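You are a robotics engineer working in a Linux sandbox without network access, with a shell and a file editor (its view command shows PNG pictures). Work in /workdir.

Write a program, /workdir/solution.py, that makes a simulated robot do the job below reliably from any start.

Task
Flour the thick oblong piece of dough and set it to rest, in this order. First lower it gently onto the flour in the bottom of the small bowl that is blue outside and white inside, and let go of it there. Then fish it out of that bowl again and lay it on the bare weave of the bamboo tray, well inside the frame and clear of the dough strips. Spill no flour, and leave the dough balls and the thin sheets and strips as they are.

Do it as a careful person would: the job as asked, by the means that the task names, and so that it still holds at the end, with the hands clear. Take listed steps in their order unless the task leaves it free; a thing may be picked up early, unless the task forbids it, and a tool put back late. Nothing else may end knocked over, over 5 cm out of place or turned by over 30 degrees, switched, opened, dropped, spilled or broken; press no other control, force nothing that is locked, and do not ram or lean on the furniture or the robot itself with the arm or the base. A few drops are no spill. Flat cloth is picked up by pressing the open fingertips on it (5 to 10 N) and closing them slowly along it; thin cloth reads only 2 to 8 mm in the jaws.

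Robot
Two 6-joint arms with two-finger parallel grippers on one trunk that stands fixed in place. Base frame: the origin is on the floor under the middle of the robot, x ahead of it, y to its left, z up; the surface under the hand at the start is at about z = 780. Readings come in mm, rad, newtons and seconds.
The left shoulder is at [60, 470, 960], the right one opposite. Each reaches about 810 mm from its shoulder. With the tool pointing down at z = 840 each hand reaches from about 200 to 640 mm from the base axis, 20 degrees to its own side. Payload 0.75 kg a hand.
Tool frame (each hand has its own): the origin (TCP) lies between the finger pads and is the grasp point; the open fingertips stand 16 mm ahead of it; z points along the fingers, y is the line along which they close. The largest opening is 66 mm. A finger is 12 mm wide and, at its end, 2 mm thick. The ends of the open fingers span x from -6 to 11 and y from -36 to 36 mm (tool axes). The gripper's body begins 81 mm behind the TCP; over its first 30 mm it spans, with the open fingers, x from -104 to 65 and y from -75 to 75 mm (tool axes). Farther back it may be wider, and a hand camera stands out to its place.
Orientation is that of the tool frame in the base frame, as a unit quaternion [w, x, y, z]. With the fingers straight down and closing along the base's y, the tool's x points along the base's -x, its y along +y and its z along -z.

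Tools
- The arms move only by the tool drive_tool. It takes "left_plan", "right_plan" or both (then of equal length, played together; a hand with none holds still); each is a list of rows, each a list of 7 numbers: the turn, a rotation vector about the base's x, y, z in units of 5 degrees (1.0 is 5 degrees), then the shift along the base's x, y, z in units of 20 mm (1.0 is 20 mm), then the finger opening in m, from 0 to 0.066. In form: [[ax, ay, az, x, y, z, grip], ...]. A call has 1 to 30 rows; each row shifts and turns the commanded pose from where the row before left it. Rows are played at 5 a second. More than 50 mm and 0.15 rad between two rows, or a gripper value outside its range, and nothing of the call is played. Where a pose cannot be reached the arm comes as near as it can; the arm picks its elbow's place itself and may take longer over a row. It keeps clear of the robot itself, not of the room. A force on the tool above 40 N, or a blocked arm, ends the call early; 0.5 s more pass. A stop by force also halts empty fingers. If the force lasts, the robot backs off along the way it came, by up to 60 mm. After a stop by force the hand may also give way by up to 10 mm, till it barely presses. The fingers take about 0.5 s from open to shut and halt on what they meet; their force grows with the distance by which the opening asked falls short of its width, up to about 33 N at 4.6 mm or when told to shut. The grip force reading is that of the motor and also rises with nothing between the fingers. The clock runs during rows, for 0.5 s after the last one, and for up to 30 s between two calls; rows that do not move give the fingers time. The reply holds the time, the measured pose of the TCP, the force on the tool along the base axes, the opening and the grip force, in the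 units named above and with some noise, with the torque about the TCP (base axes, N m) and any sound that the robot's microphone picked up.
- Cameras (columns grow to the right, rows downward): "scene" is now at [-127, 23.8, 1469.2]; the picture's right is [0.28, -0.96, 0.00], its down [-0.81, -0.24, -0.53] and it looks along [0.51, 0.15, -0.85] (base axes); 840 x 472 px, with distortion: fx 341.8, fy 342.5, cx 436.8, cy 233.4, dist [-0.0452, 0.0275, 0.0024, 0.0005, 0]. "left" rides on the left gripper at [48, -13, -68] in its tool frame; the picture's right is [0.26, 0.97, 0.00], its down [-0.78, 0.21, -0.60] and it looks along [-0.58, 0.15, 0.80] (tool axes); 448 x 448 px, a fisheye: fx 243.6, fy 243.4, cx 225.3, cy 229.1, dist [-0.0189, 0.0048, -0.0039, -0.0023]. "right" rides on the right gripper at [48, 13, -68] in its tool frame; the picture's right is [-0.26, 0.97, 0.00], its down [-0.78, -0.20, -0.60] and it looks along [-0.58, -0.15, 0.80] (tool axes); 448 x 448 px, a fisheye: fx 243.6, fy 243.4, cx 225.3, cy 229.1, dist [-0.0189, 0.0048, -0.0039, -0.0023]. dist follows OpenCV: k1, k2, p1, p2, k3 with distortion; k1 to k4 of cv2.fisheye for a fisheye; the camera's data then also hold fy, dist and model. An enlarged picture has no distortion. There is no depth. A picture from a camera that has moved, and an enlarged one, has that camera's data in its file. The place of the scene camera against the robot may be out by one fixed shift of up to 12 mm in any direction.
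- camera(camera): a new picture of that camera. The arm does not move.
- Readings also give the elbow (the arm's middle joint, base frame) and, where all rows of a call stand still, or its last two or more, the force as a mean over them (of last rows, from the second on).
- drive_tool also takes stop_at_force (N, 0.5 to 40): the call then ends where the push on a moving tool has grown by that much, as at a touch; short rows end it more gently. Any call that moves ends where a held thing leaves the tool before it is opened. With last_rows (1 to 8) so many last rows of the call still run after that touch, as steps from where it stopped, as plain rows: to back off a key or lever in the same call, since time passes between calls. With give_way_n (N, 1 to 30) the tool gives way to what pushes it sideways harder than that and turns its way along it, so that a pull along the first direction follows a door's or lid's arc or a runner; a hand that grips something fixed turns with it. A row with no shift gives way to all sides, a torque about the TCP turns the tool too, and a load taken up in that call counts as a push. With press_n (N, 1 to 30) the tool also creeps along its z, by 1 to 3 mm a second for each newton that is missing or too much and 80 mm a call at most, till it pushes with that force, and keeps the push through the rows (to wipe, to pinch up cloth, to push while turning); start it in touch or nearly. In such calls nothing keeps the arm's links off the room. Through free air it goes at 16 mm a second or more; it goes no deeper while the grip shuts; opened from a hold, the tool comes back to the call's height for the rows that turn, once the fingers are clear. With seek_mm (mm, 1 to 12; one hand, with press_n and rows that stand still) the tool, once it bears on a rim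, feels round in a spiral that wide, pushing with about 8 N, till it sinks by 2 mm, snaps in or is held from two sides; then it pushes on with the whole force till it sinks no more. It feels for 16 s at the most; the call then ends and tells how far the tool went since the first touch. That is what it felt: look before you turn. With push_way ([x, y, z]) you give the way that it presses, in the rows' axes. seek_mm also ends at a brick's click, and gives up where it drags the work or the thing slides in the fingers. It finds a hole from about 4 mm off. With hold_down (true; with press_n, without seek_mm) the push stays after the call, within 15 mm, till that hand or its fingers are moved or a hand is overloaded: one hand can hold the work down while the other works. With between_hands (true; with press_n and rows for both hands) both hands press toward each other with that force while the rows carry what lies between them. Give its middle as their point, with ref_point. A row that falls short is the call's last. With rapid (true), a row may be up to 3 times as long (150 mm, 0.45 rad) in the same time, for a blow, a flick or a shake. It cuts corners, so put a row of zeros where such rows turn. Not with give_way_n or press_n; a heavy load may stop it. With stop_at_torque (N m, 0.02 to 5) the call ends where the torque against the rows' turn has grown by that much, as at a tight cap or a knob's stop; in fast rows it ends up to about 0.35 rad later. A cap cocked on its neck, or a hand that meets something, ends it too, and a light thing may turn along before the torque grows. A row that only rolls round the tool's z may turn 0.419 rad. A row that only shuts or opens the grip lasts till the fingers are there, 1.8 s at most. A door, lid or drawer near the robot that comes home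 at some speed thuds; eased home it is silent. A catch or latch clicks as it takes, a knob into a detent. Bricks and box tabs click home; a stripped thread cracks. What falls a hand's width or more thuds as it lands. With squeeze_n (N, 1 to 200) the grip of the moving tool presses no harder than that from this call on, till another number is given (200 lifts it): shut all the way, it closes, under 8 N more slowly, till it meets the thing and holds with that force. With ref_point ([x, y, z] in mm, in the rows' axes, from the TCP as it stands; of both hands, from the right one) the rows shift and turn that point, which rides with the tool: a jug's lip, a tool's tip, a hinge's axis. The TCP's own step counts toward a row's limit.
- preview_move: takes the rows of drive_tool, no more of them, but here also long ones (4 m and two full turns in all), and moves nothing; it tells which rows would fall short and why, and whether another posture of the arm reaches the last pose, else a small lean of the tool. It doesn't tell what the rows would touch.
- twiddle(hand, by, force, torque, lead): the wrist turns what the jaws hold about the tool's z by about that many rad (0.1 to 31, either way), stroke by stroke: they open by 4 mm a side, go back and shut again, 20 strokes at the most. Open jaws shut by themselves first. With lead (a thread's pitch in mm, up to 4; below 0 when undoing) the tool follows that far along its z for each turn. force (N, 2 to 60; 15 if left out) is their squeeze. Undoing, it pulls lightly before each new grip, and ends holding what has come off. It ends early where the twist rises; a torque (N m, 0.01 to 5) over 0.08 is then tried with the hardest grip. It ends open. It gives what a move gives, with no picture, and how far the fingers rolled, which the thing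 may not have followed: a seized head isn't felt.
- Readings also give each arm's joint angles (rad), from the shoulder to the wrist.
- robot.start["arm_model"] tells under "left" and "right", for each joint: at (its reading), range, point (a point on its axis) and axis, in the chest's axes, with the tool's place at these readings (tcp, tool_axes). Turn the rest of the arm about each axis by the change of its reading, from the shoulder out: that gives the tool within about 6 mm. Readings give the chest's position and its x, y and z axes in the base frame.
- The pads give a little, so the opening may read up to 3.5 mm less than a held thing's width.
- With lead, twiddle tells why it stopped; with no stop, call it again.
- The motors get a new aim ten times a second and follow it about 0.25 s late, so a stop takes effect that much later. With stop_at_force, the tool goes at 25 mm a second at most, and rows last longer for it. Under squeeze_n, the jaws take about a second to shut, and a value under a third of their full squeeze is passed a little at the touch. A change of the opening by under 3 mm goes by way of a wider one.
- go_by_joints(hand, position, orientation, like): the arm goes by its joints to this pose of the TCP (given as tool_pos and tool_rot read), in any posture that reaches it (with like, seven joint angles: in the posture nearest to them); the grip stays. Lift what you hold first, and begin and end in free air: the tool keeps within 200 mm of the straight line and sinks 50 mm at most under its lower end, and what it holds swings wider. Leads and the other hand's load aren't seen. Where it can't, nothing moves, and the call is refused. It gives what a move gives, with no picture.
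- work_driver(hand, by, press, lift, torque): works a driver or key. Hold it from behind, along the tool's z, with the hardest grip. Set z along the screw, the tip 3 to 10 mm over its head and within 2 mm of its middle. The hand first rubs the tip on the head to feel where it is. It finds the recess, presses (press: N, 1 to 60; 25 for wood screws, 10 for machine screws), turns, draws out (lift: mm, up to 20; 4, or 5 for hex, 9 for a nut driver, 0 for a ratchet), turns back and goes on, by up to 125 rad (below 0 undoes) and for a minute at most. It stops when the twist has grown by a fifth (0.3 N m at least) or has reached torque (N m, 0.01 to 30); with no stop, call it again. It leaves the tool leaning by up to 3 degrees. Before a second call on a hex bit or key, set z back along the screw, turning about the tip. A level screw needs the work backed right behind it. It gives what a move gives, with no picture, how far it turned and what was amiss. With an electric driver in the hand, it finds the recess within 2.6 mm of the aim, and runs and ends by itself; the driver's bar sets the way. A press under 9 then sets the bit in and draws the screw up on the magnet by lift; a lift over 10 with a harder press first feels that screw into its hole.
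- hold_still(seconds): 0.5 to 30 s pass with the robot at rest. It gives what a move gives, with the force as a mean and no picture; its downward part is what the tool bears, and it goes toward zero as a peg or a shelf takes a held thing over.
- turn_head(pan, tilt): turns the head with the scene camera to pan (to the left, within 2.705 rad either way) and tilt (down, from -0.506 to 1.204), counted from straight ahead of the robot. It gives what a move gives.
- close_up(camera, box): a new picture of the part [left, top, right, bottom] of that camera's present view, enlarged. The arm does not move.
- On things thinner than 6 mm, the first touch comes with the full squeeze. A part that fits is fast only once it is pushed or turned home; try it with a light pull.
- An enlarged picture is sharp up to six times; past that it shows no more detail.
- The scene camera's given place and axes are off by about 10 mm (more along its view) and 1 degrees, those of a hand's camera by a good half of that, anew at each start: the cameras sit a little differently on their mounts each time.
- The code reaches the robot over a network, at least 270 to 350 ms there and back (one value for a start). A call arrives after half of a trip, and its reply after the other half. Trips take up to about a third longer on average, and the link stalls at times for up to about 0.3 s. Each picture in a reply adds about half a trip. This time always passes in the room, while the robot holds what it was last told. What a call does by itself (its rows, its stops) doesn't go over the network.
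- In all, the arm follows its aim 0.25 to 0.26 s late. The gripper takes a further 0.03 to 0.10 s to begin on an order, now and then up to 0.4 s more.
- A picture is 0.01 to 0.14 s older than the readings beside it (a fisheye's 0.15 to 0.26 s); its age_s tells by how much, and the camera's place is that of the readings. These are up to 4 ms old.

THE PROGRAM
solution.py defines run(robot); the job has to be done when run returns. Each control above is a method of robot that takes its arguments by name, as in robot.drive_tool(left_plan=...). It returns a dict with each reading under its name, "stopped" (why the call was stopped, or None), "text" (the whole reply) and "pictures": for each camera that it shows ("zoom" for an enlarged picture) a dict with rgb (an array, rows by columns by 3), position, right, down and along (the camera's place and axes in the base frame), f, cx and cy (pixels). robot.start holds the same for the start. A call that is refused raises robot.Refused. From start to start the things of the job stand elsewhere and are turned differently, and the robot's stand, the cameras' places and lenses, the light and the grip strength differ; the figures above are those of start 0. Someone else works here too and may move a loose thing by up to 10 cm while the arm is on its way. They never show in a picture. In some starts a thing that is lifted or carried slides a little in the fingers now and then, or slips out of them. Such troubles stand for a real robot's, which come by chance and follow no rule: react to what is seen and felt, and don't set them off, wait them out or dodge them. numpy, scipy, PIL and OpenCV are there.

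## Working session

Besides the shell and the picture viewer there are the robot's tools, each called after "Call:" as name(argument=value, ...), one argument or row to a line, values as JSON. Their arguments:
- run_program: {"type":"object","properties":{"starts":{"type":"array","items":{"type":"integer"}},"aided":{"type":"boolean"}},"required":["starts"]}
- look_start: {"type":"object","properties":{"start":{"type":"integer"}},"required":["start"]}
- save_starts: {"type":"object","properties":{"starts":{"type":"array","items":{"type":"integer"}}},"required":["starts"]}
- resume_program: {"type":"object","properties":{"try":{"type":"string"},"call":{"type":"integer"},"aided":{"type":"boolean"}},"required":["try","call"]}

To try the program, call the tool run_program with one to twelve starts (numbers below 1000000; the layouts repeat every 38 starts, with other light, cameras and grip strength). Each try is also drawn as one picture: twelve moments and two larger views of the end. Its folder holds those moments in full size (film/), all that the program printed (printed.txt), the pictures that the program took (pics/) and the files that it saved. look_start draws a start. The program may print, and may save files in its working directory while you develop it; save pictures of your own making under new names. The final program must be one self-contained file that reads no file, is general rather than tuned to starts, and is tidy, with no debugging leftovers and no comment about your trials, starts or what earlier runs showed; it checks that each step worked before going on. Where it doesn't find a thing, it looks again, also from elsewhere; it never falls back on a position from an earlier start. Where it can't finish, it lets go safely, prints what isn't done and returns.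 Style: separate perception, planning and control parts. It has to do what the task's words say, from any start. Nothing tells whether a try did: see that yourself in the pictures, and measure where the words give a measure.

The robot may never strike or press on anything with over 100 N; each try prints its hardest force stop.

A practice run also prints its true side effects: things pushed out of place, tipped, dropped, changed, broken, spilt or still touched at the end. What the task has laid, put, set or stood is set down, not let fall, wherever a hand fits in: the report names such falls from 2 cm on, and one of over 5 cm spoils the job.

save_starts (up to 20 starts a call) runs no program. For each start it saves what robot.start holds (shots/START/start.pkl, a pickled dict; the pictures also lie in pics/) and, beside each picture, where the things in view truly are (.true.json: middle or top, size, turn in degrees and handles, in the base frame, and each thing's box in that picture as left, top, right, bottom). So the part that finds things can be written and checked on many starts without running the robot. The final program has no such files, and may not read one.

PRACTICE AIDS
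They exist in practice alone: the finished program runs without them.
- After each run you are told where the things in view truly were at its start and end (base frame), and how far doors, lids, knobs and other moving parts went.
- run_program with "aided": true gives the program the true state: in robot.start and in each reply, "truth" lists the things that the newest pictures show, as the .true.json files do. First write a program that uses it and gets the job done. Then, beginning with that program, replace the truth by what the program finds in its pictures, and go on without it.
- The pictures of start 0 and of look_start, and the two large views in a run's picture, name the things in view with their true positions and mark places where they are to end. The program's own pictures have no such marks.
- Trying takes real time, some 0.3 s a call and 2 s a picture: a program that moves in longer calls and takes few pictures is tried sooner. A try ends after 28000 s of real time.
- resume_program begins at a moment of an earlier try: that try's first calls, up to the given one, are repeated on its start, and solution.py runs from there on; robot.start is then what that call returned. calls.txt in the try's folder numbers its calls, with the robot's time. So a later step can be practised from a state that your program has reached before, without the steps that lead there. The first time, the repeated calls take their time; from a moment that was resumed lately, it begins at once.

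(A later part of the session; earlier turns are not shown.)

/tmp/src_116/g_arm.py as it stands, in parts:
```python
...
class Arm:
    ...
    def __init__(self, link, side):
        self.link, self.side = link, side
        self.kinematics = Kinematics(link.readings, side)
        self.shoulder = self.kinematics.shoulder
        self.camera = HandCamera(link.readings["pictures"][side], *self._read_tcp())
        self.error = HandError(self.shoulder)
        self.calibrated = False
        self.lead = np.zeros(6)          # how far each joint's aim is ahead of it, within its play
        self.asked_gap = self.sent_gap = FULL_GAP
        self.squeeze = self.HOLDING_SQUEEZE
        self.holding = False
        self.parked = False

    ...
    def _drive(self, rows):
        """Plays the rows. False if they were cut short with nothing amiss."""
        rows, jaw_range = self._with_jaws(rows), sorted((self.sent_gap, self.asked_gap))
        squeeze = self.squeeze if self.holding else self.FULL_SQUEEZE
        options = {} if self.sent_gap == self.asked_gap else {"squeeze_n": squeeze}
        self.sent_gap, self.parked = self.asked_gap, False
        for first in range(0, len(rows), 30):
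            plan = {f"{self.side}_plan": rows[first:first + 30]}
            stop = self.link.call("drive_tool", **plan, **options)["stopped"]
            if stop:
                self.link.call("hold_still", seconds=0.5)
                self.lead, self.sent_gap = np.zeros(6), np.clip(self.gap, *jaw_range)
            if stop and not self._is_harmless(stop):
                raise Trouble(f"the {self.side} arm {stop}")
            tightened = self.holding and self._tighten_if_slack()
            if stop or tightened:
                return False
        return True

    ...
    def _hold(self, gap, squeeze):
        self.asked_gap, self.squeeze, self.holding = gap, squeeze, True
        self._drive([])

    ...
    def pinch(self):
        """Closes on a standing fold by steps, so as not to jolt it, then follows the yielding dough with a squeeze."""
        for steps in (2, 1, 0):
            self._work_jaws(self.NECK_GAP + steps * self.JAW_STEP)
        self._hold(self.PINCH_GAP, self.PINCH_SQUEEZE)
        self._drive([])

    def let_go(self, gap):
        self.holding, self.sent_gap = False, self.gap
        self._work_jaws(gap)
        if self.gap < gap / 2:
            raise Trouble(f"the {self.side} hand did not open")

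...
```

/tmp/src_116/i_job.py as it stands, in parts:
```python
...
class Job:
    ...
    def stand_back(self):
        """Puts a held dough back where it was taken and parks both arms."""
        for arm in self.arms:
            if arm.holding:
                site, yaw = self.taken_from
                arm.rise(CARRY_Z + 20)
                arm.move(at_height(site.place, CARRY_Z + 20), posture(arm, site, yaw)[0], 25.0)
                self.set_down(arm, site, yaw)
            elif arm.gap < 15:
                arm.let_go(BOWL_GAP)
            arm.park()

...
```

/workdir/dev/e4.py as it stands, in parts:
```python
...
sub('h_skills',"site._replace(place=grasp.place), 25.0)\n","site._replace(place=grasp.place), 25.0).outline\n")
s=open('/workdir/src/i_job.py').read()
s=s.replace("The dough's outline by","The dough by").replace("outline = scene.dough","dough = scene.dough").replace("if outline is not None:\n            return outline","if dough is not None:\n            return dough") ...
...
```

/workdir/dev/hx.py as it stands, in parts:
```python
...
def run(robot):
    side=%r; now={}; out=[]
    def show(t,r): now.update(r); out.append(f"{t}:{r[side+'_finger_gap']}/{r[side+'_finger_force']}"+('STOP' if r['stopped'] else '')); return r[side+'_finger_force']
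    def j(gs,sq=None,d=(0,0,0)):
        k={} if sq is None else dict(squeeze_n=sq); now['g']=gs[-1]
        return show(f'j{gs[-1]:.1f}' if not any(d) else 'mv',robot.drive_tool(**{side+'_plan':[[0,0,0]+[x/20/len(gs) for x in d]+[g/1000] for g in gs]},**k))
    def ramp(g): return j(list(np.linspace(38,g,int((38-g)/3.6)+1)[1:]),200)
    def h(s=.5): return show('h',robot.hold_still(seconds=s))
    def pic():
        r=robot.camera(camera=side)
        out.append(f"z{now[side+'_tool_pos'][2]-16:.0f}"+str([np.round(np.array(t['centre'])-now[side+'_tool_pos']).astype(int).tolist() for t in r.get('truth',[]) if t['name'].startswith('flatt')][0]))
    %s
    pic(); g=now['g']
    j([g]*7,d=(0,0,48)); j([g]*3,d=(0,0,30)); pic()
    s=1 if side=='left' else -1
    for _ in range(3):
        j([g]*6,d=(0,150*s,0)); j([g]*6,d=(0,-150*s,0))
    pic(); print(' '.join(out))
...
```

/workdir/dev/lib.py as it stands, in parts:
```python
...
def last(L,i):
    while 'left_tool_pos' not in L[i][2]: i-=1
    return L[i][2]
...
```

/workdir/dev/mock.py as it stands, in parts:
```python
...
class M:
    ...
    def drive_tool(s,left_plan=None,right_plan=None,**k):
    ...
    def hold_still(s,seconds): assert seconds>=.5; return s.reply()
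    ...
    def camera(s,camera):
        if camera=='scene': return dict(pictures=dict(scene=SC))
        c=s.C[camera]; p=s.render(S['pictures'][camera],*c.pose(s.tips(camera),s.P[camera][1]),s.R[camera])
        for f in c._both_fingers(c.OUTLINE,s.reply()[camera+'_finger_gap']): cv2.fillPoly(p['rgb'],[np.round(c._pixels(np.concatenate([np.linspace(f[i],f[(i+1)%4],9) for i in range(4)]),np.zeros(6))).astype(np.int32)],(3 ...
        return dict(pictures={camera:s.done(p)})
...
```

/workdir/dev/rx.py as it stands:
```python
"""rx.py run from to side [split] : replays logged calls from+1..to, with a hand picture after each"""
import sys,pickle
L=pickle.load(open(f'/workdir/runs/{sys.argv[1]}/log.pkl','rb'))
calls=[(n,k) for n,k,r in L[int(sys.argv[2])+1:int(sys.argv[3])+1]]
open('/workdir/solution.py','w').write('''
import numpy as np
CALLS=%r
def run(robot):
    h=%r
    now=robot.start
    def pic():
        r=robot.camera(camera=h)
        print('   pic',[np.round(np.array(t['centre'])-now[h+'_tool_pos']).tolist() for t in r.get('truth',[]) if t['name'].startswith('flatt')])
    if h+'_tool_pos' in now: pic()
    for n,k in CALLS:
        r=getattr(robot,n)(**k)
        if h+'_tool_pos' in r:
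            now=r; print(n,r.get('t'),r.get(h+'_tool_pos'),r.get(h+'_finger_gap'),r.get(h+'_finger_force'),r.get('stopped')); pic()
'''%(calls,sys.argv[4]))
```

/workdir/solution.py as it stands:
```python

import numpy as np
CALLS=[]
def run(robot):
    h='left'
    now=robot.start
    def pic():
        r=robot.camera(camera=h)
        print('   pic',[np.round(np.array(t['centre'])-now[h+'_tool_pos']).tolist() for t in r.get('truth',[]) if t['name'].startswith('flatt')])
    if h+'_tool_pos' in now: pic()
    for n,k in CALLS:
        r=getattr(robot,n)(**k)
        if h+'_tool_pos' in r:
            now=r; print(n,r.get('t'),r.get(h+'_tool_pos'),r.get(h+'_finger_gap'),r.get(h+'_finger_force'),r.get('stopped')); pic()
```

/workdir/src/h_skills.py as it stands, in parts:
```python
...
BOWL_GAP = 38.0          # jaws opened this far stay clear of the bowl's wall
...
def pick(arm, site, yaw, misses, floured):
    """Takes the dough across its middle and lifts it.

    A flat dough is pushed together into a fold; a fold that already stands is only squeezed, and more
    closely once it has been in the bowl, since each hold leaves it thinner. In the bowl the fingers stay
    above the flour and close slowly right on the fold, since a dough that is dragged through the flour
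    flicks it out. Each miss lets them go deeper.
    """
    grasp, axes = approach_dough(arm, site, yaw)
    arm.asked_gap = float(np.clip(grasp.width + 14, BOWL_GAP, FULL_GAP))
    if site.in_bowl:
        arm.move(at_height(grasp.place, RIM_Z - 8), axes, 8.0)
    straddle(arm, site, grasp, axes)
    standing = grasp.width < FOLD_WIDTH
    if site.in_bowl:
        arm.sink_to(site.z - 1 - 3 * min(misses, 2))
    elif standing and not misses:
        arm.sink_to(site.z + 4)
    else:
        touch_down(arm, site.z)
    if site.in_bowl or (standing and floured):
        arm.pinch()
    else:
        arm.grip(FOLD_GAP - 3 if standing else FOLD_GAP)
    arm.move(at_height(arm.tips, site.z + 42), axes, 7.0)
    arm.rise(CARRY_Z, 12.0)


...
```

View /tmp/m.png

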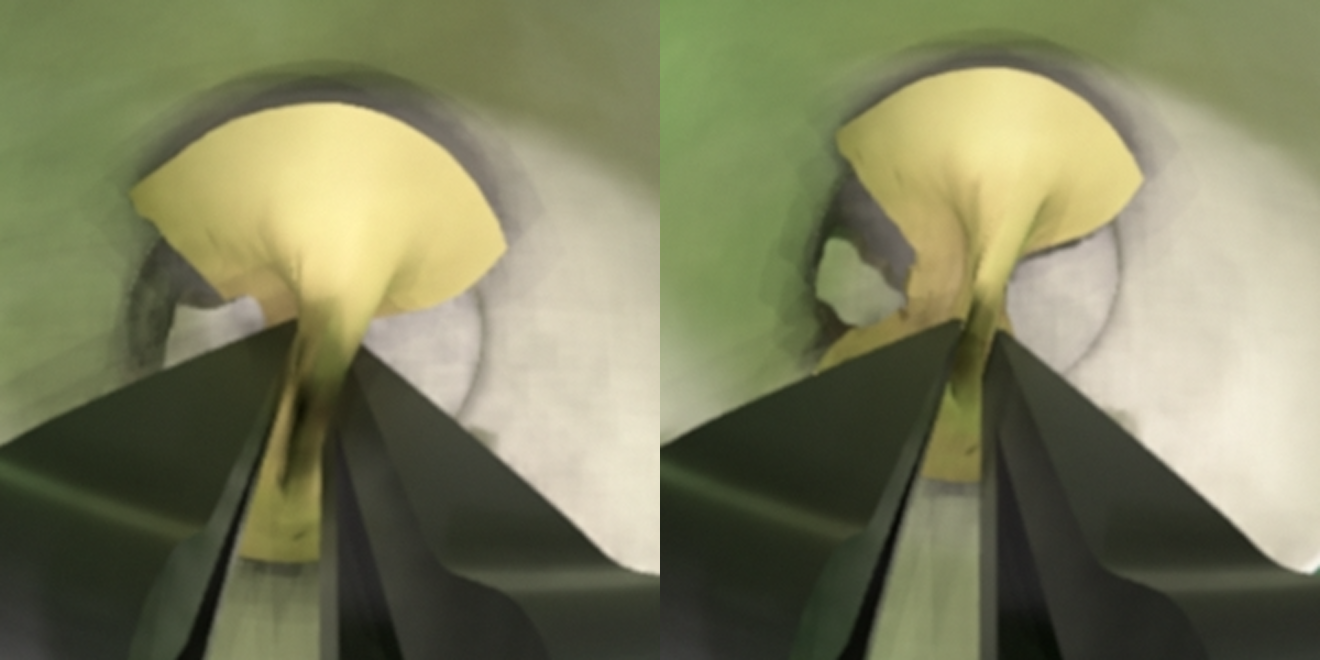

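```bash
cd /workdir/dev; cat > pz.py <<'E'
import sys,glob,re,numpy as np
for a in sys.argv[1:]:
  for d in sorted(glob.glob(f'/workdir/runs/{a}_*')):
    T=open(d+'/printed.txt').read().split('\n'); out=[]; last=None; dz=None
    for i,l in enumerate(T):
        m=re.search(r'fit_hand_error \[[^]]*\] (\S+)',l)
        if m: dz=m[1]
        m=re.search(r'(sink|pinch|grip_by_steps|grip|let_go) \[[^]]*\] \[([^]]*)\] F \[([^]]*)\] gap (\S+) (\S+)',l)
        if m:
            p=np.array(m[2].split(),float)
            if m[1]=='sink': last=p
            elif 794<p[2]<812 and p[0]<480: out.append(f'{m[1][:3]} {last[2]:.1f}>{p[2]:.1f}'+(f' g{m[4]}/{m[5]}' if m[1]!='let_go' else '')+f' dz{dz}')
        if 'lost' in l: out.append('LOST')
    print(d[-12:],' | '.join(out))
E
python pz.py 096 108 116 124
```

```text
096_start254 let 803.6>801.6 dz5.4 | gri 804.8>801.0 g5.9/2.2 dz5.4
096_start266 let 803.2>802.9 dz1.2 | gri 805.4>802.5 g6.1/0.3 dz1.2
096_start267 let 803.0>797.6 dz-1.1 | gri 805.1>802.5 g6.2/0.9 dz0.3
096_start271 let 802.8>800.3 dz2.1 | gri 804.4>797.8 g6.0/1.7 dz1.4
096_start272 let 803.3>801.4 dz1.3 | gri 805.7>803.1 g6.6/2.3 dz1.3
096_start274 let 801.0>800.7 dz-1.0 | gri 805.4>802.4 g6.6/0.4 dz-1.0
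096_start277 let 801.3>798.7 dz0.8 | gri 805.0>801.6 g5.9/0.4 dz-1.6
096_start278 let 803.9>798.7 dz-1.2 | gri 804.5>800.2 g5.8/1.1 dz-0.8
096_start280 let 803.8>803.0 dz-0.2 | gri 805.0>801.5 g6.0/1.1 dz-1.3 | LOST
096_start285 let 803.5>802.9 dz-0.6 | gri 805.8>801.9 g6.5/1.0 dz-0.6
096_start290 let 803.5>800.6 dz1.5 | gri 805.2>802.7 g6.1/0.3 dz1.5
096_start294 let 802.8>800.7 dz1.8 | gri 805.5>798.4 g5.3/5.4 dz-0.9 | LOST
108_start295 let 803.9>799.2 dz0.1 | pin 805.4>801.4 g4.8/3.9 dz0.4
108_start296 let 801.5>802.7 dz1.4 | pin 805.2>800.8 g5.9/1.3 dz2.0
108_start297 let 801.2>801.3 dz-2.1 | pin 805.7>802.4 g4.8/2.7 dz0.0
108_start298 let 803.4>802.5 dz3.0 | pin 805.2>803.6 g5.5/2.5 dz1.8
108_start299 let 803.6>801.1 dz3.6 | pin 804.2>801.3 g8.4/1.8 dz3.6
108_start300 let 803.9>798.6 dz2.5 | pin 805.1>801.0 g8.1/2.3 dz0.3
108_start301 let 803.2>797.8 dz2.6 | pin 804.4>799.5 g4.8/1.8 dz-2.3
108_start302 let 802.8>802.3 dz1.7 | pin 804.5>801.6 g5.6/1.8 dz0.6
108_start303 let 803.7>801.6 dz0.8 | pin 805.2>801.6 g5.3/1.8 dz0.8
108_start304 let 803.4>803.2 dz1.4 | pin 804.8>802.0 g5.8/1.7 dz1.4
108_start305 let 803.9>797.1 dz-1.2 | pin 805.8>803.0 g5.6/2.4 dz0.0
108_start306 let 803.4>800.8 dz2.5 | pin 804.6>800.4 g7.5/1.2 dz-1.0 | LOST
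116_start307 let 803.6>803.7 dz0.6 | pin 805.5>802.2 g4.6/2.2 dz0.6
116_start308 let 803.1>802.1 dz-1.2 | pin 805.1>801.7 g4.6/1.5 dz-0.9
116_start309 let 803.2>800.0 dz1.7 | pin 805.1>802.8 g5.7/2.6 dz1.3 | LOST
116_start310 let 802.0>801.2 dz0.5 | pin 805.9>803.2 g4.7/2.5 dz0.5
116_start311 let 801.6>800.5 dz1.6 | pin 804.7>802.8 g4.4/3.0 dz0.0
116_start312 let 801.8>802.4 dz-1.7 | pin 805.6>802.1 g5.0/1.8 dz-1.7
116_start313 let 801.6>798.1 dz-0.3 | pin 804.9>801.0 g5.3/3.6 dz-1.9
116_start314 let 803.2>801.6 dz-1.1 | pin 805.7>800.1 g4.6/3.5 dz0.4
116_start315 let 803.7>800.7 dz1.9 | pin 805.8>802.4 g5.3/2.7 dz-1.7
116_start316 let 801.6>799.3 dz-1.0 | pin 804.1>800.3 g4.7/1.4 dz0.0
116_start317 let 802.5>799.5 dz3.0 | pin 801.7>798.8 g4.9/1.4 dz1.2
116_start318 let 803.9>803.5 dz-0.4 | pin 805.3>797.2 g4.6/1.6 dz-0.1
124_start319 let 803.2>802.6 dz1.2 | pin 802.7>796.1 g5.4/2.5 dz-1.1
124_start320 let 802.1>800.4 dz2.8 | pin 801.0>794.6 g4.6/1.2 dz1.7
124_start321 let 802.0>801.0 dz-2.6 | pin 801.9>798.3 g5.0/1.4 dz0.6
124_start322 let 802.8>799.6 dz1.1 | pin 801.5>797.9 g5.4/2.1 dz1.8 | LOST | pin 798.6>795.8 g4.6/1.1 dz1.8
124_start332 let 802.8>800.9 dz1.6 | pin 801.5>795.2 g5.3/2.7 dz-1.8
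124_start337 let 803.3>801.4 dz2.6 | pin 800.7>798.7 g8.1/3.1 dz2.6
124_start342 let 803.5>803.2 dz0.5 | pin 801.6>799.3 g4.9/2.3 dz0.5
124_start344 let 802.7>800.2 dz1.8 | pin 801.8>797.3 g5.2/3.2 dz-0.4
124_start347 let 802.7>800.2 dz2.5 | pin 802.1>794.6 g4.7/2.1 dz1.5
124_start348 let 802.7>800.5 dz0.9 | pin 801.7>799.8 g5.3/2.3 dz0.9
124_start350 let 803.5>803.5 dz-1.2 | pin 802.5>799.4 g5.0/3.3 dz-1.2
124_start351 let 801.2>797.8 dz-0.3 | pin 800.0>797.6 g7.7/2.5 dz-2.6
```

```bash
cd /workdir/dev; python - <<'E'
import pickle
L=pickle.load(open('/workdir/runs/124_start322/log.pkl','rb'))
import numpy as np
np.set_printoptions(precision=3,suppress=True)
print(np.array(L[85][1]['left_plan']))
E
python hx.py left "now.update(robot.start); now['g']=4.5; [(j([4.5],d=(0,0,7)),pic()) for _ in range(6)]"; sed -i 's/j(\[g\]\*7,d=(0,0,48)); j(\[g\]\*3,d=(0,0,30))/j([g]*7,d=(0,0,48))/' ../solution.py
```

```text
[[-0.506 -0.24  -0.063  0.22  -0.441  1.635  0.004]
 [-0.046  0.091  0.045 -0.078 -0.027  0.334  0.004]
 [-0.005  0.008 -0.    -0.004  0.008  0.337  0.004]
 [-0.005  0.008 -0.    -0.004  0.008  0.337  0.004]
 [-0.005  0.008 -0.    -0.004  0.008  0.337  0.004]
 [-0.005  0.008 -0.    -0.004  0.008  0.337  0.004]
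 [-0.005  0.008 -0.    -0.004  0.008  0.337  0.004]]
```

Call:
resume_program(
  try="124_start322",
  call=84,
  aided=true,
)

```text
start 322: the program ran to its end; ended at 184 s after 22 calls; force stops 0; side effects: dough piece is still touched; picture: runs/128_start322/film.png
truly, at the start (base frame, mm): flattened dough piece middle [427.0, -215.0, 784.0]; cereal bowl middle [284.0, 14.0, 814.0], turned -42.0 degrees; bamboo tray middle [730.0, 422.0, 796.0], turned -90.0 degrees; dough lump middle [616.0, 74.0, 827.0]; floury dough bowl middle [608.0, 58.0, 827.0], turned -90.0 degrees
truly, at the end (base frame, mm): flattened dough piece middle [283.0, 16.0, 885.0]; cereal bowl middle [284.0, 14.0, 814.0], turned -42.0 degrees; bamboo tray middle [730.0, 422.0, 796.0], turned -90.0 degrees; pasta machine crank middle [503.0, -495.0, 871.0], turned to -0.0 degrees (shut 0.0, open 360.0); left wide noodle roller middle [563.0, -600.0, 887.0], turned to 0.0 degrees (shut 0.0, open 360.0); right wide noodle roller middle [562.0, -617.0, 887.0], turned to 0.0 degrees (shut 0.0, open 360.0); plain roller middle [566.0, -548.0, 880.0], turned to -0.0 degrees (shut 0.0, open 360.0); left fine noodle roller middle [561.0, -635.0, 887.0], turned to 0.0 degrees (shut 0.0, open 360.0); right fine noodle roller middle [560.0, -652.0, 887.0], turned to 0.0 degrees (shut 0.0, open 360.0); floury dough bowl middle [608.0, 58.0, 827.0], turned -90.0 degrees; dough lump middle [616.0, 74.0, 827.0]; thickness dial middle [668.0, -536.0, 880.0], turned to 45.0 degrees (shut 0.0, open 270.0); purple spatula middle [522.0, -296.0, 784.0], turned -151.0 degrees
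truly, parts that move: pasta machine crank turns from 0 (shut) to 360 (open) degrees: -0 at the start, -0 to -0 on the way, -0 at the end; left wide noodle roller turns from 0 (shut) to 360 (open) degrees: 0 at the start, 0 to 0 on the way, 0 at the end; right wide noodle roller turns from 0 (shut) to 360 (open) degrees: 0 at the start, 0 to 0 on the way, 0 at the end; plain roller turns from 0 (shut) to 360 (open) degrees: -0 at the start, -0 to -0 on the way, -0 at the end; left fine noodle roller turns from 0 (shut) to 360 (open) degrees: 0 at the start, 0 to 0 on the way, 0 at the end; right fine noodle roller turns from 0 (shut) to 360 (open) degrees: 0 at the start, 0 to 0 on the way, 0 at the end; thickness dial turns from 0 (shut) to 270 (open) degrees: 45 at the start, 45 to 45 on the way, 45 at the end
mv:4.3/2.8STOP z797[-5, -6, -12] mv:4.3/3.0 z797[-5, -6, -12] mv:4.3/2.7 z798[-5, -6, -13] mv:4.3/2.9 z800[-5, -6, -13] mv:4.3/3.6 z806[-5, -5, -14] mv:4.3/3.1 z814[-5, -6, -14] z814[-5, -6, -14] mv:4.3/3.2 z862[-6, -6, -15] mv:4.3/2.4 mv:4.3/2.9 mv:4.3/2.9 mv:4.3/2.9 mv:4.3/2.8 mv:4.3/3.1 z884[-5, -6, -15]
```

```bash
cd /workdir/dev; python rx.py 124_start322 84 87 left; sed -i 's/    if h+._tool_pos. in now: pic()/    print(robot.hold_still(seconds=0.5)["left_finger_gap"])/' ../solution.py; grep -n hold_still ../solution.py | cut -c1-100
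```

```text
3:CALLS=[('drive_tool', {'left_plan': [[-0.5063796594790638, -0.23960547613074512, -0.06305365736369
10:    print(robot.hold_still(seconds=0.5)["left_finger_gap"])
```

Call:
resume_program(
  try="124_start322",
  call=84,
  aided=true,
)

```text
start 322: the program ran to its end; ended at 165 s after 7 calls; force stops 0; side effects: dough piece is still touched; picture: runs/129_start322/film.png
truly, at the start (base frame, mm): flattened dough piece middle [427.0, -215.0, 784.0]; cereal bowl middle [284.0, 14.0, 814.0], turned -42.0 degrees; bamboo tray middle [730.0, 422.0, 796.0], turned -90.0 degrees; dough lump middle [616.0, 74.0, 827.0]; floury dough bowl middle [608.0, 58.0, 827.0], turned -90.0 degrees
truly, at the end (base frame, mm): flattened dough piece middle [284.0, 15.0, 800.0]; cereal bowl middle [284.0, 14.0, 814.0], turned -42.0 degrees; bamboo tray middle [730.0, 422.0, 796.0], turned -90.0 degrees; pasta machine crank middle [503.0, -495.0, 871.0], turned to -0.0 degrees (shut 0.0, open 360.0); left wide noodle roller middle [563.0, -600.0, 887.0], turned to 0.0 degrees (shut 0.0, open 360.0); right wide noodle roller middle [562.0, -617.0, 887.0], turned to 0.0 degrees (shut 0.0, open 360.0); plain roller middle [566.0, -548.0, 880.0], turned to -0.0 degrees (shut 0.0, open 360.0); left fine noodle roller middle [561.0, -635.0, 887.0], turned to 0.0 degrees (shut 0.0, open 360.0); floury dough bowl middle [608.0, 58.0, 827.0], turned -90.0 degrees; right fine noodle roller middle [560.0, -652.0, 887.0], turned to 0.0 degrees (shut 0.0, open 360.0); dough lump middle [616.0, 74.0, 827.0]; purple spatula middle [522.0, -296.0, 784.0], turned -151.0 degrees; thickness dial middle [668.0, -536.0, 880.0], turned to 45.0 degrees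 (shut 0.0, open 270.0)
truly, parts that move: pasta machine crank turns from 0 (shut) to 360 (open) degrees: -0 at the start, -0 to -0 on the way, -0 at the end; left wide noodle roller turns from 0 (shut) to 360 (open) degrees: 0 at the start, 0 to 0 on the way, 0 at the end; right wide noodle roller turns from 0 (shut) to 360 (open) degrees: 0 at the start, 0 to 0 on the way, 0 at the end; plain roller turns from 0 (shut) to 360 (open) degrees: -0 at the start, -0 to -0 on the way, -0 at the end; left fine noodle roller turns from 0 (shut) to 360 (open) degrees: 0 at the start, 0 to 0 on the way, 0 at the end; right fine noodle roller turns from 0 (shut) to 360 (open) degrees: 0 at the start, 0 to 0 on the way, 0 at the end; thickness dial turns from 0 (shut) to 270 (open) degrees: 45 at the start, 45 to 45 on the way, 45 at the end
4.3
drive_tool 160.9 [289.5, 21.2, 811.8] 4.4 3.1 stopped in row 1 (left hand): the held thing left the tool; the commanded pose is now the measured one
   pic [[-6.0, -6.0, -12.0]]
hold_still 162.7 [289.5, 21.2, 811.8] 4.4 2.7 None
   pic [[-6.0, -6.0, -12.0]]
hold_still 164.5 [289.6, 21.2, 811.9] 4.4 2.9 None
   pic [[-6.0, -6.0, -12.0]]
```

```bash
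cd /workdir/dev; python rx.py 124_start322 84 87 left; sed -i 's/    if h+._tool_pos. in now: pic()/    pass/' ../solution.py; cat ../runs/117_start309/printed.txt | cut -c1-150
```

```text
   pic [[3.0, -2.0, -18.0]]
drive_tool 173.2 [318.7, -39.4, 851.7] 5.3 2.2 None
   pic [[3.0, -1.0, -23.0]]
drive_tool 175.3 [319.7, -41.2, 890.4] 5.2 2.3 None
   pic [[2.0, 0.0, -23.0]]
drive_tool 177.7 [340.6, 41.3, 898.4] 4.0 0.8 stopped in row 6 (left hand): the held thing left the tool; the commanded pose is now the measured one
   pic [[4.0, -0.0, -34.0]]
hold_still 179.4 [339.8, 39.7, 898.2] 4.0 0.9 None
   pic [[4.0, 0.0, -34.0]]
```

Call:
resume_program(
  try="124_start322",
  call=84,
  aided=true,
)

```text
start 322: the program ran to its end; ended at 164 s after 6 calls; force stops 0; side effects: dough piece is still touched; picture: runs/130_start322/film.png
truly, at the start (base frame, mm): flattened dough piece middle [427.0, -215.0, 784.0]; cereal bowl middle [284.0, 14.0, 814.0], turned -42.0 degrees; bamboo tray middle [730.0, 422.0, 796.0], turned -90.0 degrees; dough lump middle [616.0, 74.0, 827.0]; floury dough bowl middle [608.0, 58.0, 827.0], turned -90.0 degrees
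truly, at the end (base frame, mm): flattened dough piece middle [286.0, 13.0, 801.0]; cereal bowl middle [284.0, 14.0, 814.0], turned -42.0 degrees; bamboo tray middle [730.0, 422.0, 796.0], turned -90.0 degrees; pasta machine crank middle [503.0, -495.0, 871.0], turned to -0.0 degrees (shut 0.0, open 360.0); left wide noodle roller middle [563.0, -600.0, 887.0], turned to 0.0 degrees (shut 0.0, open 360.0); right wide noodle roller middle [562.0, -617.0, 887.0], turned to 0.0 degrees (shut 0.0, open 360.0); plain roller middle [566.0, -548.0, 880.0], turned to -0.0 degrees (shut 0.0, open 360.0); left fine noodle roller middle [561.0, -635.0, 887.0], turned to 0.0 degrees (shut 0.0, open 360.0); floury dough bowl middle [608.0, 58.0, 827.0], turned -90.0 degrees; right fine noodle roller middle [560.0, -652.0, 887.0], turned to 0.0 degrees (shut 0.0, open 360.0); dough lump middle [616.0, 74.0, 827.0]; purple spatula middle [522.0, -296.0, 784.0], turned -151.0 degrees; thickness dial middle [668.0, -536.0, 880.0], turned to 45.0 degrees (shut 0.0, open 270.0)
truly, parts that move: pasta machine crank turns from 0 (shut) to 360 (open) degrees: -0 at the start, -0 to -0 on the way, -0 at the end; left wide noodle roller turns from 0 (shut) to 360 (open) degrees: 0 at the start, 0 to 0 on the way, 0 at the end; right wide noodle roller turns from 0 (shut) to 360 (open) degrees: 0 at the start, 0 to 0 on the way, 0 at the end; plain roller turns from 0 (shut) to 360 (open) degrees: -0 at the start, -0 to -0 on the way, -0 at the end; left fine noodle roller turns from 0 (shut) to 360 (open) degrees: 0 at the start, 0 to 0 on the way, 0 at the end; right fine noodle roller turns from 0 (shut) to 360 (open) degrees: 0 at the start, 0 to 0 on the way, 0 at the end; thickness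 dial turns from 0 (shut) to 270 (open) degrees: 45 at the start, 45 to 45 on the way, 45 at the end
drive_tool 160.0 [291.6, 15.3, 831.7] 5.6 0.1 stopped in row 4 (left hand): the held thing left the tool; the commanded pose is now the measured one
   pic [[-6.0, -2.0, -31.0]]
hold_still 161.9 [291.4, 15.5, 831.3] 5.6 0.5 None
   pic [[-5.0, -2.0, -30.0]]
hold_still 163.7 [291.3, 15.8, 830.9] 5.6 0.1 None
   pic [[-5.0, -3.0, -30.0]]
```

```bash
cd /workdir/dev; cat > seq.py <<'E'
import sys,glob,pickle
for a in sys.argv[1:]:
  for d in sorted(glob.glob(f'/workdir/runs/{a}_*')):
    L=pickle.load(open(d+'/log.pkl','rb')); out=[]; side=None; n0=0
    for i,(n,k,r) in enumerate(L):
        if n=='drive_tool':
            s='left' if 'left_plan' in k else 'right'; P=k[s+'_plan']; g=P[-1][6]*1000
            if abs(g-8.6)<.01 and len(P)==1: side=s; out.append(f'#{i}'); n0=0
            elif g>8.7: side=None
            mv=any(abs(x)>0 for row in P for x in row[:6])
        else: mv=False
        if side and side+'_finger_gap' in r:
            n0+=mv
            if n0<=5: out.append(('m' if mv else '')+f"{r[side+'_finger_gap']}/{r[side+'_finger_force']}"+('!' if r['stopped'] else ''))
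    print(d[-3:],' '.join(out))
E
python seq.py 108 116 124
```

```text
295 #81 5.7/6.4 4.8/3.7 4.8/3.9 m4.7/2.8 m4.7/3.4 m4.7/3.2 m4.7/3.5 m4.7/3.1
296 #86 8.6/0.2 5.9/1.8 5.9/1.3 m5.9/1.6 m5.9/1.7 m5.9/1.7 m5.9/1.5 m5.9/1.9
297 #87 8.2/0.5 4.8/2.9 4.8/2.7 m4.7/2.3 m4.7/2.4 m4.7/2.5 m4.7/2.4 m4.7/2.9
298 #92 8.4/1.0 5.5/2.3 5.5/2.5 m5.3/1.7 m5.3/2.4 m5.3/2.3 m5.3/1.5 m5.3/2.1
299 #119 8.5/1.8 8.4/1.7 8.4/1.8 m8.4/1.1 m8.4/1.1 m8.4/1.5 m8.4/1.0 m4.6/3.6! 4.6/2.9
300 #84 8.5/2.6 8.2/2.5 8.1/2.3 m8.1/2.3 m8.1/1.7 m8.1/2.5 m8.1/2.1 m8.1/1.8
301 #93 8.6/0.5 3.2/20.6 4.8/1.8 m4.8/1.8 m4.8/1.8 m4.8/2.4 m4.8/2.0 m4.8/2.1
302 #83 8.1/0.1 5.6/1.8 5.6/1.8 m5.5/1.4 m5.5/1.6 m5.5/1.3 m5.5/2.0 m5.5/1.4
303 #115 8.1/0.0 5.3/1.9 5.3/1.8 m5.2/2.5 m5.2/2.3 m5.2/2.3 m5.2/2.1 m5.2/2.5
304 #111 12.2/0.2 5.8/2.1! 5.8/1.8 5.8/1.7 m6.0/1.7 m6.0/1.9 m6.0/1.4 m6.0/2.2 m6.0/1.8
305 #84 8.5/0.2 5.6/2.1 5.6/2.4 m5.4/2.3 m5.4/2.0 m5.4/2.7 m5.4/2.5 m5.4/2.3
306 #84 7.5/1.5 7.5/1.6 7.5/1.2 m7.4/1.4 m7.4/1.5 m1.9/22.4! 5.4/0.1 5.4/0.1 #112 7.8/0.7 5.0/1.8 5.0/1.9 m5.0/2.2 m5.0/2.5 m5.0/2.3 m5.0/1.8 m5.0/1.9
307 #112 8.2/0.3 4.6/2.5 4.6/2.2 m4.5/2.8 m4.5/2.4 m4.5/2.7 m4.5/3.2 m4.5/2.6
308 #84 8.4/0.5 2.2/22.9 4.5/0.9! 4.6/1.5 m4.7/2.1 m4.7/1.7 m4.7/1.9 m4.7/1.5 m4.7/2.1
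309 #91 8.2/2.5 5.8/2.4! 5.7/2.7 5.7/2.6 m5.7/2.3 m5.6/1.6 m4.1/0.1! 4.1/0.4 4.1/0.4 #120 8.6/1.2 6.0/2.7 6.0/2.5 m5.9/2.7 m5.9/1.9 m4.8/3.3! 4.8/2.9 m4.9/2.7 m4.9/2.5
310 #111 7.9/0.3 4.7/2.7 4.7/2.5 m4.7/2.7 m4.7/2.7 m4.7/2.3 m4.7/2.5 m4.7/2.6
311 #89 8.4/1.9 4.6/2.6! 4.4/3.2 4.4/3.0 m4.4/2.9 m4.4/2.8 m4.4/2.1 m4.4/3.0 m4.4/2.2
312 #90 8.0/0.7 4.9/1.6 5.0/1.8 m5.0/2.4 m5.0/2.0 m5.0/2.4 m5.0/2.4 m5.0/1.3
313 #85 8.3/1.6 5.3/3.6 5.3/3.6 m5.2/3.3 m5.2/2.9 m5.2/3.0 m5.2/3.0 m5.2/3.5
314 #84 7.8/0.1 4.6/3.7 4.6/3.3! 4.6/3.5 m4.6/3.2 m4.6/3.0 m4.6/3.0 m4.6/3.0 m4.6/2.8
315 #82 7.2/2.5 5.3/2.7 5.3/2.7 m4.9/3.5 m4.8/2.4 m4.8/2.6 m4.8/2.0 m4.8/1.6
316 #88 8.4/1.2 5.7/0.8! 4.5/1.5 4.7/1.4 m4.7/1.5 m4.8/1.6 m4.7/1.5 m4.7/1.6 m4.8/1.4
317 #91 7.4/1.8 5.1/1.4 4.8/0.6! 4.9/1.4 m4.9/1.2 m4.9/1.3 m4.9/1.1 m4.9/1.3 m4.9/2.0
318 #85 8.2/0.7 5.1/0.8 5.0/0.3 4.6/1.6 m4.5/2.5 m4.5/2.2 m4.6/2.4 m4.6/1.8 m4.6/2.0
319 #90 8.5/0.4 5.5/2.7 5.4/2.5 m5.4/3.2 m5.4/2.4 m5.4/2.9 m5.4/2.9 m5.4/2.6
320 #85 9.0/0.1 5.6/2.3! 2.2/25.7 4.6/1.2 m4.5/1.3 m4.5/1.9 m4.5/2.2 m4.5/2.2 m4.5/1.5
321 #85 8.8/0.4 4.7/8.4 5.3/1.6! 5.0/1.4 m4.2/1.8 m4.5/2.0 m4.5/1.9 m4.5/2.3 m4.5/2.2
322 #82 8.6/1.1 5.4/2.7 5.4/2.1 m5.3/0.3! 5.3/0.3 5.3/0.1 #109 7.8/0.6 4.9/1.1 4.6/1.1 m4.6/0.9 m4.6/0.9 m4.6/1.3 m4.6/0.8 m4.6/1.2
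332 #88 7.7/1.2 6.9/2.0 5.3/2.7 m5.3/2.5 m5.3/2.7 m5.3/2.7 m5.3/2.1 m5.3/2.9
337 #111 8.2/3.3 8.2/2.8 8.1/3.1 m5.4/3.6! 5.3/3.5 m5.3/3.6 m5.3/3.4 m5.3/3.3 m5.3/3.2
342 #113 9.1/0.4 6.0/1.9! 4.9/1.8 4.9/2.3 m4.9/2.1 m4.9/1.9 m4.9/1.5 m4.9/2.2 m4.9/1.3
344 #84 8.5/0.2 5.2/2.5 5.2/3.2 m5.2/2.6 m5.2/3.0 m5.1/2.3 m5.1/2.1 m5.1/2.9
347 #83 6.6/4.5 2.7/21.3 4.7/2.1 m4.8/1.9 m4.8/1.9 m4.7/2.7 m4.7/2.6 m4.7/2.5
348 #116 8.2/1.3 5.4/2.4 5.3/2.3 m5.3/2.0 m4.6/2.4! 4.6/2.7 m4.6/2.2 m4.6/2.2 m4.6/2.3
350 #118 9.4/0.1 5.0/3.4 5.0/3.3 m4.9/3.0 m4.9/2.8 m4.9/2.5 m4.9/3.2 m4.9/3.3
351 #99 8.0/3.2 7.9/2.5 7.7/2.5 m7.7/2.7 m5.3/2.6! 5.3/3.0 m5.3/3.3 m5.3/3.2 m5.3/2.3
```

```bash
cd /workdir/dev; cat > ry.py <<'E'
"""ry.py side 'pre code' run:from ... : replays the logged moving calls after `from` (4 of them); picks the run by the TCP's place"""
import sys,pickle
side=sys.argv[1]; C=[]
for a in sys.argv[3:]:
    run,i=a.split(':'); i=int(i)
    L=pickle.load(open(f'/workdir/runs/{run}/log.pkl','rb'))
    mv=[k[side+'_plan'] for n,k,r in L[i+1:] if n=='drive_tool' and any(abs(x)>0 for row in k[side+'_plan'] for x in row[:6])]
    C.append((L[i][2][side+'_tool_pos'],mv[0]))
open('/workdir/solution.py','w').write('''
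import numpy as np
C=%r
def run(robot):
    side=%r; now=dict(robot.start); out=[]; now['g']=4.5
    lift=min(C,key=lambda c:np.linalg.norm(np.array(c[0])-now[side+'_tool_pos']))[1]
    def show(t,r): now.update(r); out.append(f"{t}:{r[side+'_finger_gap']}/{r[side+'_finger_force']}"+('STOP' if r['stopped'] else '')); return r['stopped']
    def j(gs,sq=None,d=(0,0,0)):
        k={} if sq is None else dict(squeeze_n=sq); now['g']=gs[-1]
        return show(f'j{gs[-1]:.1f}' if not any(d) else 'mv',robot.drive_tool(**{side+'_plan':[[0,0,0]+[x/20/len(gs) for x in d]+[g/1000] for g in gs]},**k))
    def ramp(g): return j(list(np.linspace(38,g,int((38-g)/3.6)+1)[1:]),200)
    def h(s=.5): return show('h',robot.hold_still(seconds=s))
    def pic():
        r=robot.camera(camera=side)
        out.append(f"z{now[side+'_tool_pos'][2]-16:.0f}"+str([np.round(np.array(t['centre'])-now[side+'_tool_pos']).astype(int).tolist() for t in r.get('truth',[]) if t['name'].startswith('flatt')]))
    %s
    g=now['g']
    for _ in range(3):
        if not show('lift',robot.drive_tool(**{side+'_plan':[r[:6]+[g/1000] for r in lift]})): break
    for _ in range(4):
        if now[side+'_tool_pos'][2]<885: j([g]*3,d=(0,0,36))
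    pic()
    s=1 if side=='left' else -1
    for _ in range(3):
        j([g]*8,d=(0,200*s,0)); j([g]*8,d=(0,-200*s,0))
    pic(); print(' '.join(out))
'''%(C,side,sys.argv[2]))
E
python ry.py left "j([4.5],2)" 124_start322:84 116_start309:94 108_start306:86 124_start337:113 124_start351:101
```

```text
(no output)
```

Call:
resume_program(
  try="124_start322",
  call=84,
  aided=true,
)

```text
start 322: the program ran to its end; ended at 179 s after 11 calls; force stops 0; side effects: dough piece is still touched; picture: runs/131_start322/film.png
truly, at the start (base frame, mm): flattened dough piece middle [427.0, -215.0, 784.0]; cereal bowl middle [284.0, 14.0, 814.0], turned -42.0 degrees; bamboo tray middle [730.0, 422.0, 796.0], turned -90.0 degrees; dough lump middle [616.0, 74.0, 827.0]; floury dough bowl middle [608.0, 58.0, 827.0], turned -90.0 degrees
truly, at the end (base frame, mm): flattened dough piece middle [289.0, 7.0, 905.0]; cereal bowl middle [284.0, 14.0, 814.0], turned -42.0 degrees; bamboo tray middle [730.0, 422.0, 796.0], turned -90.0 degrees; pasta machine crank middle [503.0, -495.0, 871.0], turned to -0.0 degrees (shut 0.0, open 360.0); left wide noodle roller middle [563.0, -600.0, 887.0], turned to 0.0 degrees (shut 0.0, open 360.0); right wide noodle roller middle [562.0, -617.0, 887.0], turned to 0.0 degrees (shut 0.0, open 360.0); plain roller middle [566.0, -548.0, 880.0], turned to -0.0 degrees (shut 0.0, open 360.0); left fine noodle roller middle [561.0, -635.0, 887.0], turned to 0.0 degrees (shut 0.0, open 360.0); right fine noodle roller middle [560.0, -652.0, 887.0], turned to 0.0 degrees (shut 0.0, open 360.0); floury dough bowl middle [608.0, 58.0, 827.0], turned -90.0 degrees; dough lump middle [616.0, 74.0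, 827.0]; purple spatula middle [522.0, -296.0, 784.0], turned -151.0 degrees; thickness dial middle [668.0, -536.0, 880.0], turned to 45.0 degrees (shut 0.0, open 270.0)
truly, parts that move: pasta machine crank turns from 0 (shut) to 360 (open) degrees: -0 at the start, -0 to -0 on the way, -0 at the end; left wide noodle roller turns from 0 (shut) to 360 (open) degrees: 0 at the start, 0 to 0 on the way, 0 at the end; right wide noodle roller turns from 0 (shut) to 360 (open) degrees: 0 at the start, 0 to 0 on the way, 0 at the end; plain roller turns from 0 (shut) to 360 (open) degrees: -0 at the start, -0 to -0 on the way, -0 at the end; left fine noodle roller turns from 0 (shut) to 360 (open) degrees: 0 at the start, 0 to 0 on the way, 0 at the end; right fine noodle roller turns from 0 (shut) to 360 (open) degrees: 0 at the start, 0 to 0 on the way, 0 at the end; thickness dial turns from 0 (shut) to 270 (open) degrees: 45 at the start, 45 to 45 on the way, 45 at the end
j4.5:5.7/2.4 lift:5.7/2.2 mv:5.7/2.6 z883[[-5, -6, -15]] mv:5.7/2.3 mv:5.7/1.8 mv:5.6/2.2 mv:5.6/2.2 mv:5.6/2.3 mv:5.6/2.0 z904[[-5, -7, -15]]
```

Call:
resume_program(
  try="116_start309",
  call=94,
  aided=true,
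)

```text
start 309: the program ran to its end; ended at 191 s after 11 calls; force stops 0; side effects: dough piece is still touched; picture: runs/132_start309/film.png
truly, at the start (base frame, mm): flattened dough piece middle [477.0, -215.0, 784.0]; cereal bowl middle [325.0, -41.0, 814.0], turned -148.0 degrees; bamboo tray middle [775.0, 445.0, 796.0], turned 93.0 degrees; floury dough bowl middle [658.0, 58.0, 827.0], turned -90.0 degrees; purple spatula middle [572.0, -296.0, 784.0], turned -151.0 degrees; dough lump middle [666.0, 74.0, 827.0]
truly, at the end (base frame, mm): flattened dough piece middle [326.0, -44.0, 889.0]; cereal bowl middle [325.0, -41.0, 814.0], turned -148.0 degrees; bamboo tray middle [775.0, 445.0, 796.0], turned 93.0 degrees; pasta machine crank middle [553.0, -495.0, 871.0], turned to -0.0 degrees (shut 0.0, open 360.0); left wide noodle roller middle [613.0, -599.0, 887.0], turned to 0.0 degrees (shut 0.0, open 360.0); floury dough bowl middle [658.0, 58.0, 827.0], turned -90.0 degrees; right wide noodle roller middle [612.0, -616.0, 887.0], turned to 0.0 degrees (shut 0.0, open 360.0); plain roller middle [616.0, -548.0, 880.0], turned to -0.0 degrees (shut 0.0, open 360.0); left fine noodle roller middle [611.0, -635.0, 887.0], turned to 0.0 degrees (shut 0.0, open 360.0); right fine noodle roller middle [610.0, -652.0, 887.0], turned to 0.0 degrees (shut 0.0, open 360.0); dough lump middle [666.0, 74.0, 827.0]; purple spatula middle [572.0, -296.0, 784.0], turned -151.0 degrees
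truly, parts that move: pasta machine crank turns from 0 (shut) to 360 (open) degrees: -0 at the start, -0 to -0 on the way, -0 at the end; right wide noodle roller turns from 0 (shut) to 360 (open) degrees: 0 at the start, 0 to 0 on the way, 0 at the end; plain roller turns from 0 (shut) to 360 (open) degrees: -0 at the start, -0 to -0 on the way, -0 at the end; left fine noodle roller turns from 0 (shut) to 360 (open) degrees: 0 at the start, 0 to 0 on the way, 0 at the end; right fine noodle roller turns from 0 (shut) to 360 (open) degrees: 0 at the start, 0 to 0 on the way, 0 at the end; left wide noodle roller turns from 0 (shut) to 360 (open) degrees: 0 at the start, 0 to 0 on the way, 0 at the end
j4.5:5.3/2.7 lift:5.3/2.2 mv:5.2/1.8 z877[[3, -1, -23]] mv:5.2/2.4 mv:5.2/2.8 mv:5.2/2.4 mv:5.2/3.1 mv:5.2/2.6 mv:5.2/2.2 z898[[3, -3, -25]]
```

Call:
resume_program(
  try="108_start306",
  call=86,
  aided=true,
)

```text
start 306: the program ran to its end; ended at 182 s after 11 calls; force stops 0; side effects: dough piece is still touched; picture: runs/133_start306/film.png
truly, at the start (base frame, mm): flattened dough piece middle [427.0, -265.0, 784.0]; cereal bowl middle [328.0, -4.0, 814.0], turned -60.0 degrees; bamboo tray middle [730.0, 373.0, 796.0], turned -90.0 degrees; dough lump middle [616.0, 24.0, 827.0]; floury dough bowl middle [608.0, 8.0, 827.0], turned -90.0 degrees
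truly, at the end (base frame, mm): flattened dough piece middle [332.0, -56.0, 883.0]; cereal bowl middle [328.0, -4.0, 814.0], turned -60.0 degrees; bamboo tray middle [730.0, 373.0, 796.0], turned -90.0 degrees; pasta machine crank middle [503.0, -545.0, 871.0], turned to -0.0 degrees (shut 0.0, open 360.0); floury dough bowl middle [608.0, 8.0, 827.0], turned -90.0 degrees; dough lump middle [616.0, 24.0, 827.0]; plain roller middle [566.0, -598.0, 880.0], turned to -0.0 degrees (shut 0.0, open 360.0); left wide noodle roller middle [563.0, -649.0, 887.0], turned to 0.0 degrees (shut 0.0, open 360.0); right wide noodle roller middle [562.0, -666.0, 887.0], turned to 0.0 degrees (shut 0.0, open 360.0); left fine noodle roller middle [561.0, -685.0, 887.0], turned to 0.0 degrees (shut 0.0, open 360.0); right fine noodle roller middle [560.0, -702.0, 887.0], turned to 0.0 degrees (shut 0.0, open 360.0); purple spatula middle [522.0, -346.0, 784.0], turned -151.0 degrees; thickness dial middle [668.0, -586.0, 880.0], turned to 45.0 degrees (shut 0.0, open 270.0)
truly, parts that move: pasta machine crank turns from 0 (shut) to 360 (open) degrees: -0 at the start, -0 to -0 on the way, -0 at the end; plain roller turns from 0 (shut) to 360 (open) degrees: -0 at the start, -0 to -0 on the way, -0 at the end; right wide noodle roller turns from 0 (shut) to 360 (open) degrees: 0 at the start, 0 to 0 on the way, 0 at the end; left wide noodle roller turns from 0 (shut) to 360 (open) degrees: 0 at the start, 0 to 0 on the way, 0 at the end; left fine noodle roller turns from 0 (shut) to 360 (open) degrees: 0 at the start, 0 to 0 on the way, 0 at the end; right fine noodle roller turns from 0 (shut) to 360 (open) degrees: 0 at the start, 0 to 0 on the way, 0 at the end; thickness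 dial turns from 0 (shut) to 270 (open) degrees: 45 at the start, 45 to 45 on the way, 45 at the end
j4.5:7.7/1.1 lift:7.6/1.0 mv:7.6/1.4 z881[[3, -2, -22]] mv:7.6/1.3 mv:7.6/1.1 mv:7.6/0.9 mv:7.6/0.6 mv:4.9/1.8STOP mv:4.9/1.8 z893[[-2, 5, -35]]
```

```bash
cd /workdir; python - <<'E'
def sub(p,a,b):
    s=open(p).read(); assert s.count(a)==1,(p,a); open(p,'w').write(s.replace(a,b))
sub('src/g_arm.py',"        self.squeeze = self.HOLDING_SQUEEZE\n","        self.asked_squeeze = self.sent_squeeze = self.FULL_SQUEEZE\n")
sub('src/g_arm.py','''        squeeze = self.squeeze if self.holding else self.FULL_SQUEEZE
        options = {} if self.sent_gap == self.asked_gap else {"squeeze_n": squeeze}
        self.sent_gap, self.parked = self.asked_gap, False
''','''        unchanged = (self.sent_gap, self.sent_squeeze) == (self.asked_gap, self.asked_squeeze)
        options = {} if unchanged else {"squeeze_n": self.asked_squeeze}
        self.sent_gap, self.sent_squeeze, self.parked = self.asked_gap, self.asked_squeeze, False
''')
sub('src/g_arm.py',"self.asked_gap, self.squeeze, self.holding = gap, squeeze, True","self.asked_gap, self.asked_squeeze, self.holding = gap, squeeze, True")
sub('src/g_arm.py','''        """Closes on a standing fold by steps, so as not to jolt it, then follows the yielding dough with a squeeze."""
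''','''        """Closes on a standing fold by steps, so as not to jolt it, then follows the yielding dough with a squeeze.

        The jaws follow by jerks, so the squeeze is eased before the dough leaves the ground.
        """
''')
sub('src/g_arm.py','''        self._hold(self.PINCH_GAP, self.PINCH_SQUEEZE)
        self._drive([])
''','''        for squeeze in (self.PINCH_SQUEEZE, self.PINCH_SQUEEZE, self.HOLDING_SQUEEZE):
            self._hold(self.PINCH_GAP, squeeze)
''')
sub('src/g_arm.py',"        self.holding, self.sent_gap = False, self.gap\n","        self.holding, self.sent_gap, self.asked_squeeze = False, self.gap, self.FULL_SQUEEZE\n")
sub('src/i_job.py','''            elif arm.gap < 15:
                arm.let_go(BOWL_GAP)
''','''            elif min(arm.gap, arm.asked_gap) < 20:
                arm.let_go(max(arm.gap, BOWL_GAP))
''')
sub('src/h_skills.py',"site.z - 1 - 3 * min(misses, 2)","site.z - 3 * min(misses, 2)")
E
grep -n "squeeze" src/*.py dev/wrap.py dev/mock.py; dev/build.sh; cd dev; timeout 500 python mock.py "none slip1 slip2" 2>&1 | tail -12 | cut -c1-200; python -c "print([(s,s%38) for s in range(323,420) if s%38 in (28,2,5,18,33,14)])"
```

```text
src/g_arm.py:39:    HOLDING_GAP = 7.0        # a squeeze that goes on past this presses a ridge out below the fingertips
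src/g_arm.py:54:        self.asked_squeeze = self.sent_squeeze = self.FULL_SQUEEZE
src/g_arm.py:130:        unchanged = (self.sent_gap, self.sent_squeeze) == (self.asked_gap, self.asked_squeeze)
src/g_arm.py:131:        options = {} if unchanged else {"squeeze_n": self.asked_squeeze}
src/g_arm.py:132:        self.sent_gap, self.sent_squeeze, self.parked = self.asked_gap, self.asked_squeeze, False
src/g_arm.py:199:    def _hold(self, gap, squeeze):
src/g_arm.py:200:        self.asked_gap, self.asked_squeeze, self.holding = gap, squeeze, True
src/g_arm.py:204:        """Slides the fingers together to the gap, then holds with a light squeeze."""
src/g_arm.py:209:        """Closes on a standing fold by steps, so as not to jolt it, then follows the yielding dough with a squeeze.
src/g_arm.py:211:        The jaws follow by jerks, so the squeeze is eased before the dough leaves the ground.
src/g_arm.py:215:        for squeeze in (self.PINCH_SQUEEZE, self.PINCH_SQUEEZE, self.HOLDING_SQUEEZE):
src/g_arm.py:216:            self._hold(self.PINCH_GAP, squeeze)
src/g_arm.py:219:        self.holding, self.sent_gap, self.asked_squeeze = False, self.gap, self.FULL_SQUEEZE
src/h_skills.py:147:    A flat dough is pushed together into a fold; a fold that already stands is only squeezed, and more
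1431 solution.py
  picked left [ 0.5  2.  15.7]
  released at [624. 378. 782.] fall -7 bowl off 433
Looking again, since the right hand has lost the dough. | Done: the floured dough rests on the tray's bare weave. | 117 | calls
## slip2
  picked right [0.1 0.7 3. ]
  released at [300.  90. 800.] fall 12 bowl off 0
  picked left [ 0.6  2.8 14.8]
  EVENT slip2
  released at [355. 286. 859.] fall 79 bowl off 204
  picked left [ 0.9 -0.5  4.3]
  released at [624. 388. 793.] fall 4 bowl off 440
Looking again, since the left hand has lost the dough. | Done: the floured dough rests on the tray's bare weave. | 121 | calls
[(332, 28), (337, 33), (344, 2), (347, 5), (356, 14), (360, 18), (370, 28), (375, 33), (382, 2), (385, 5), (394, 14), (398, 18), (408, 28), (413, 33)]
```

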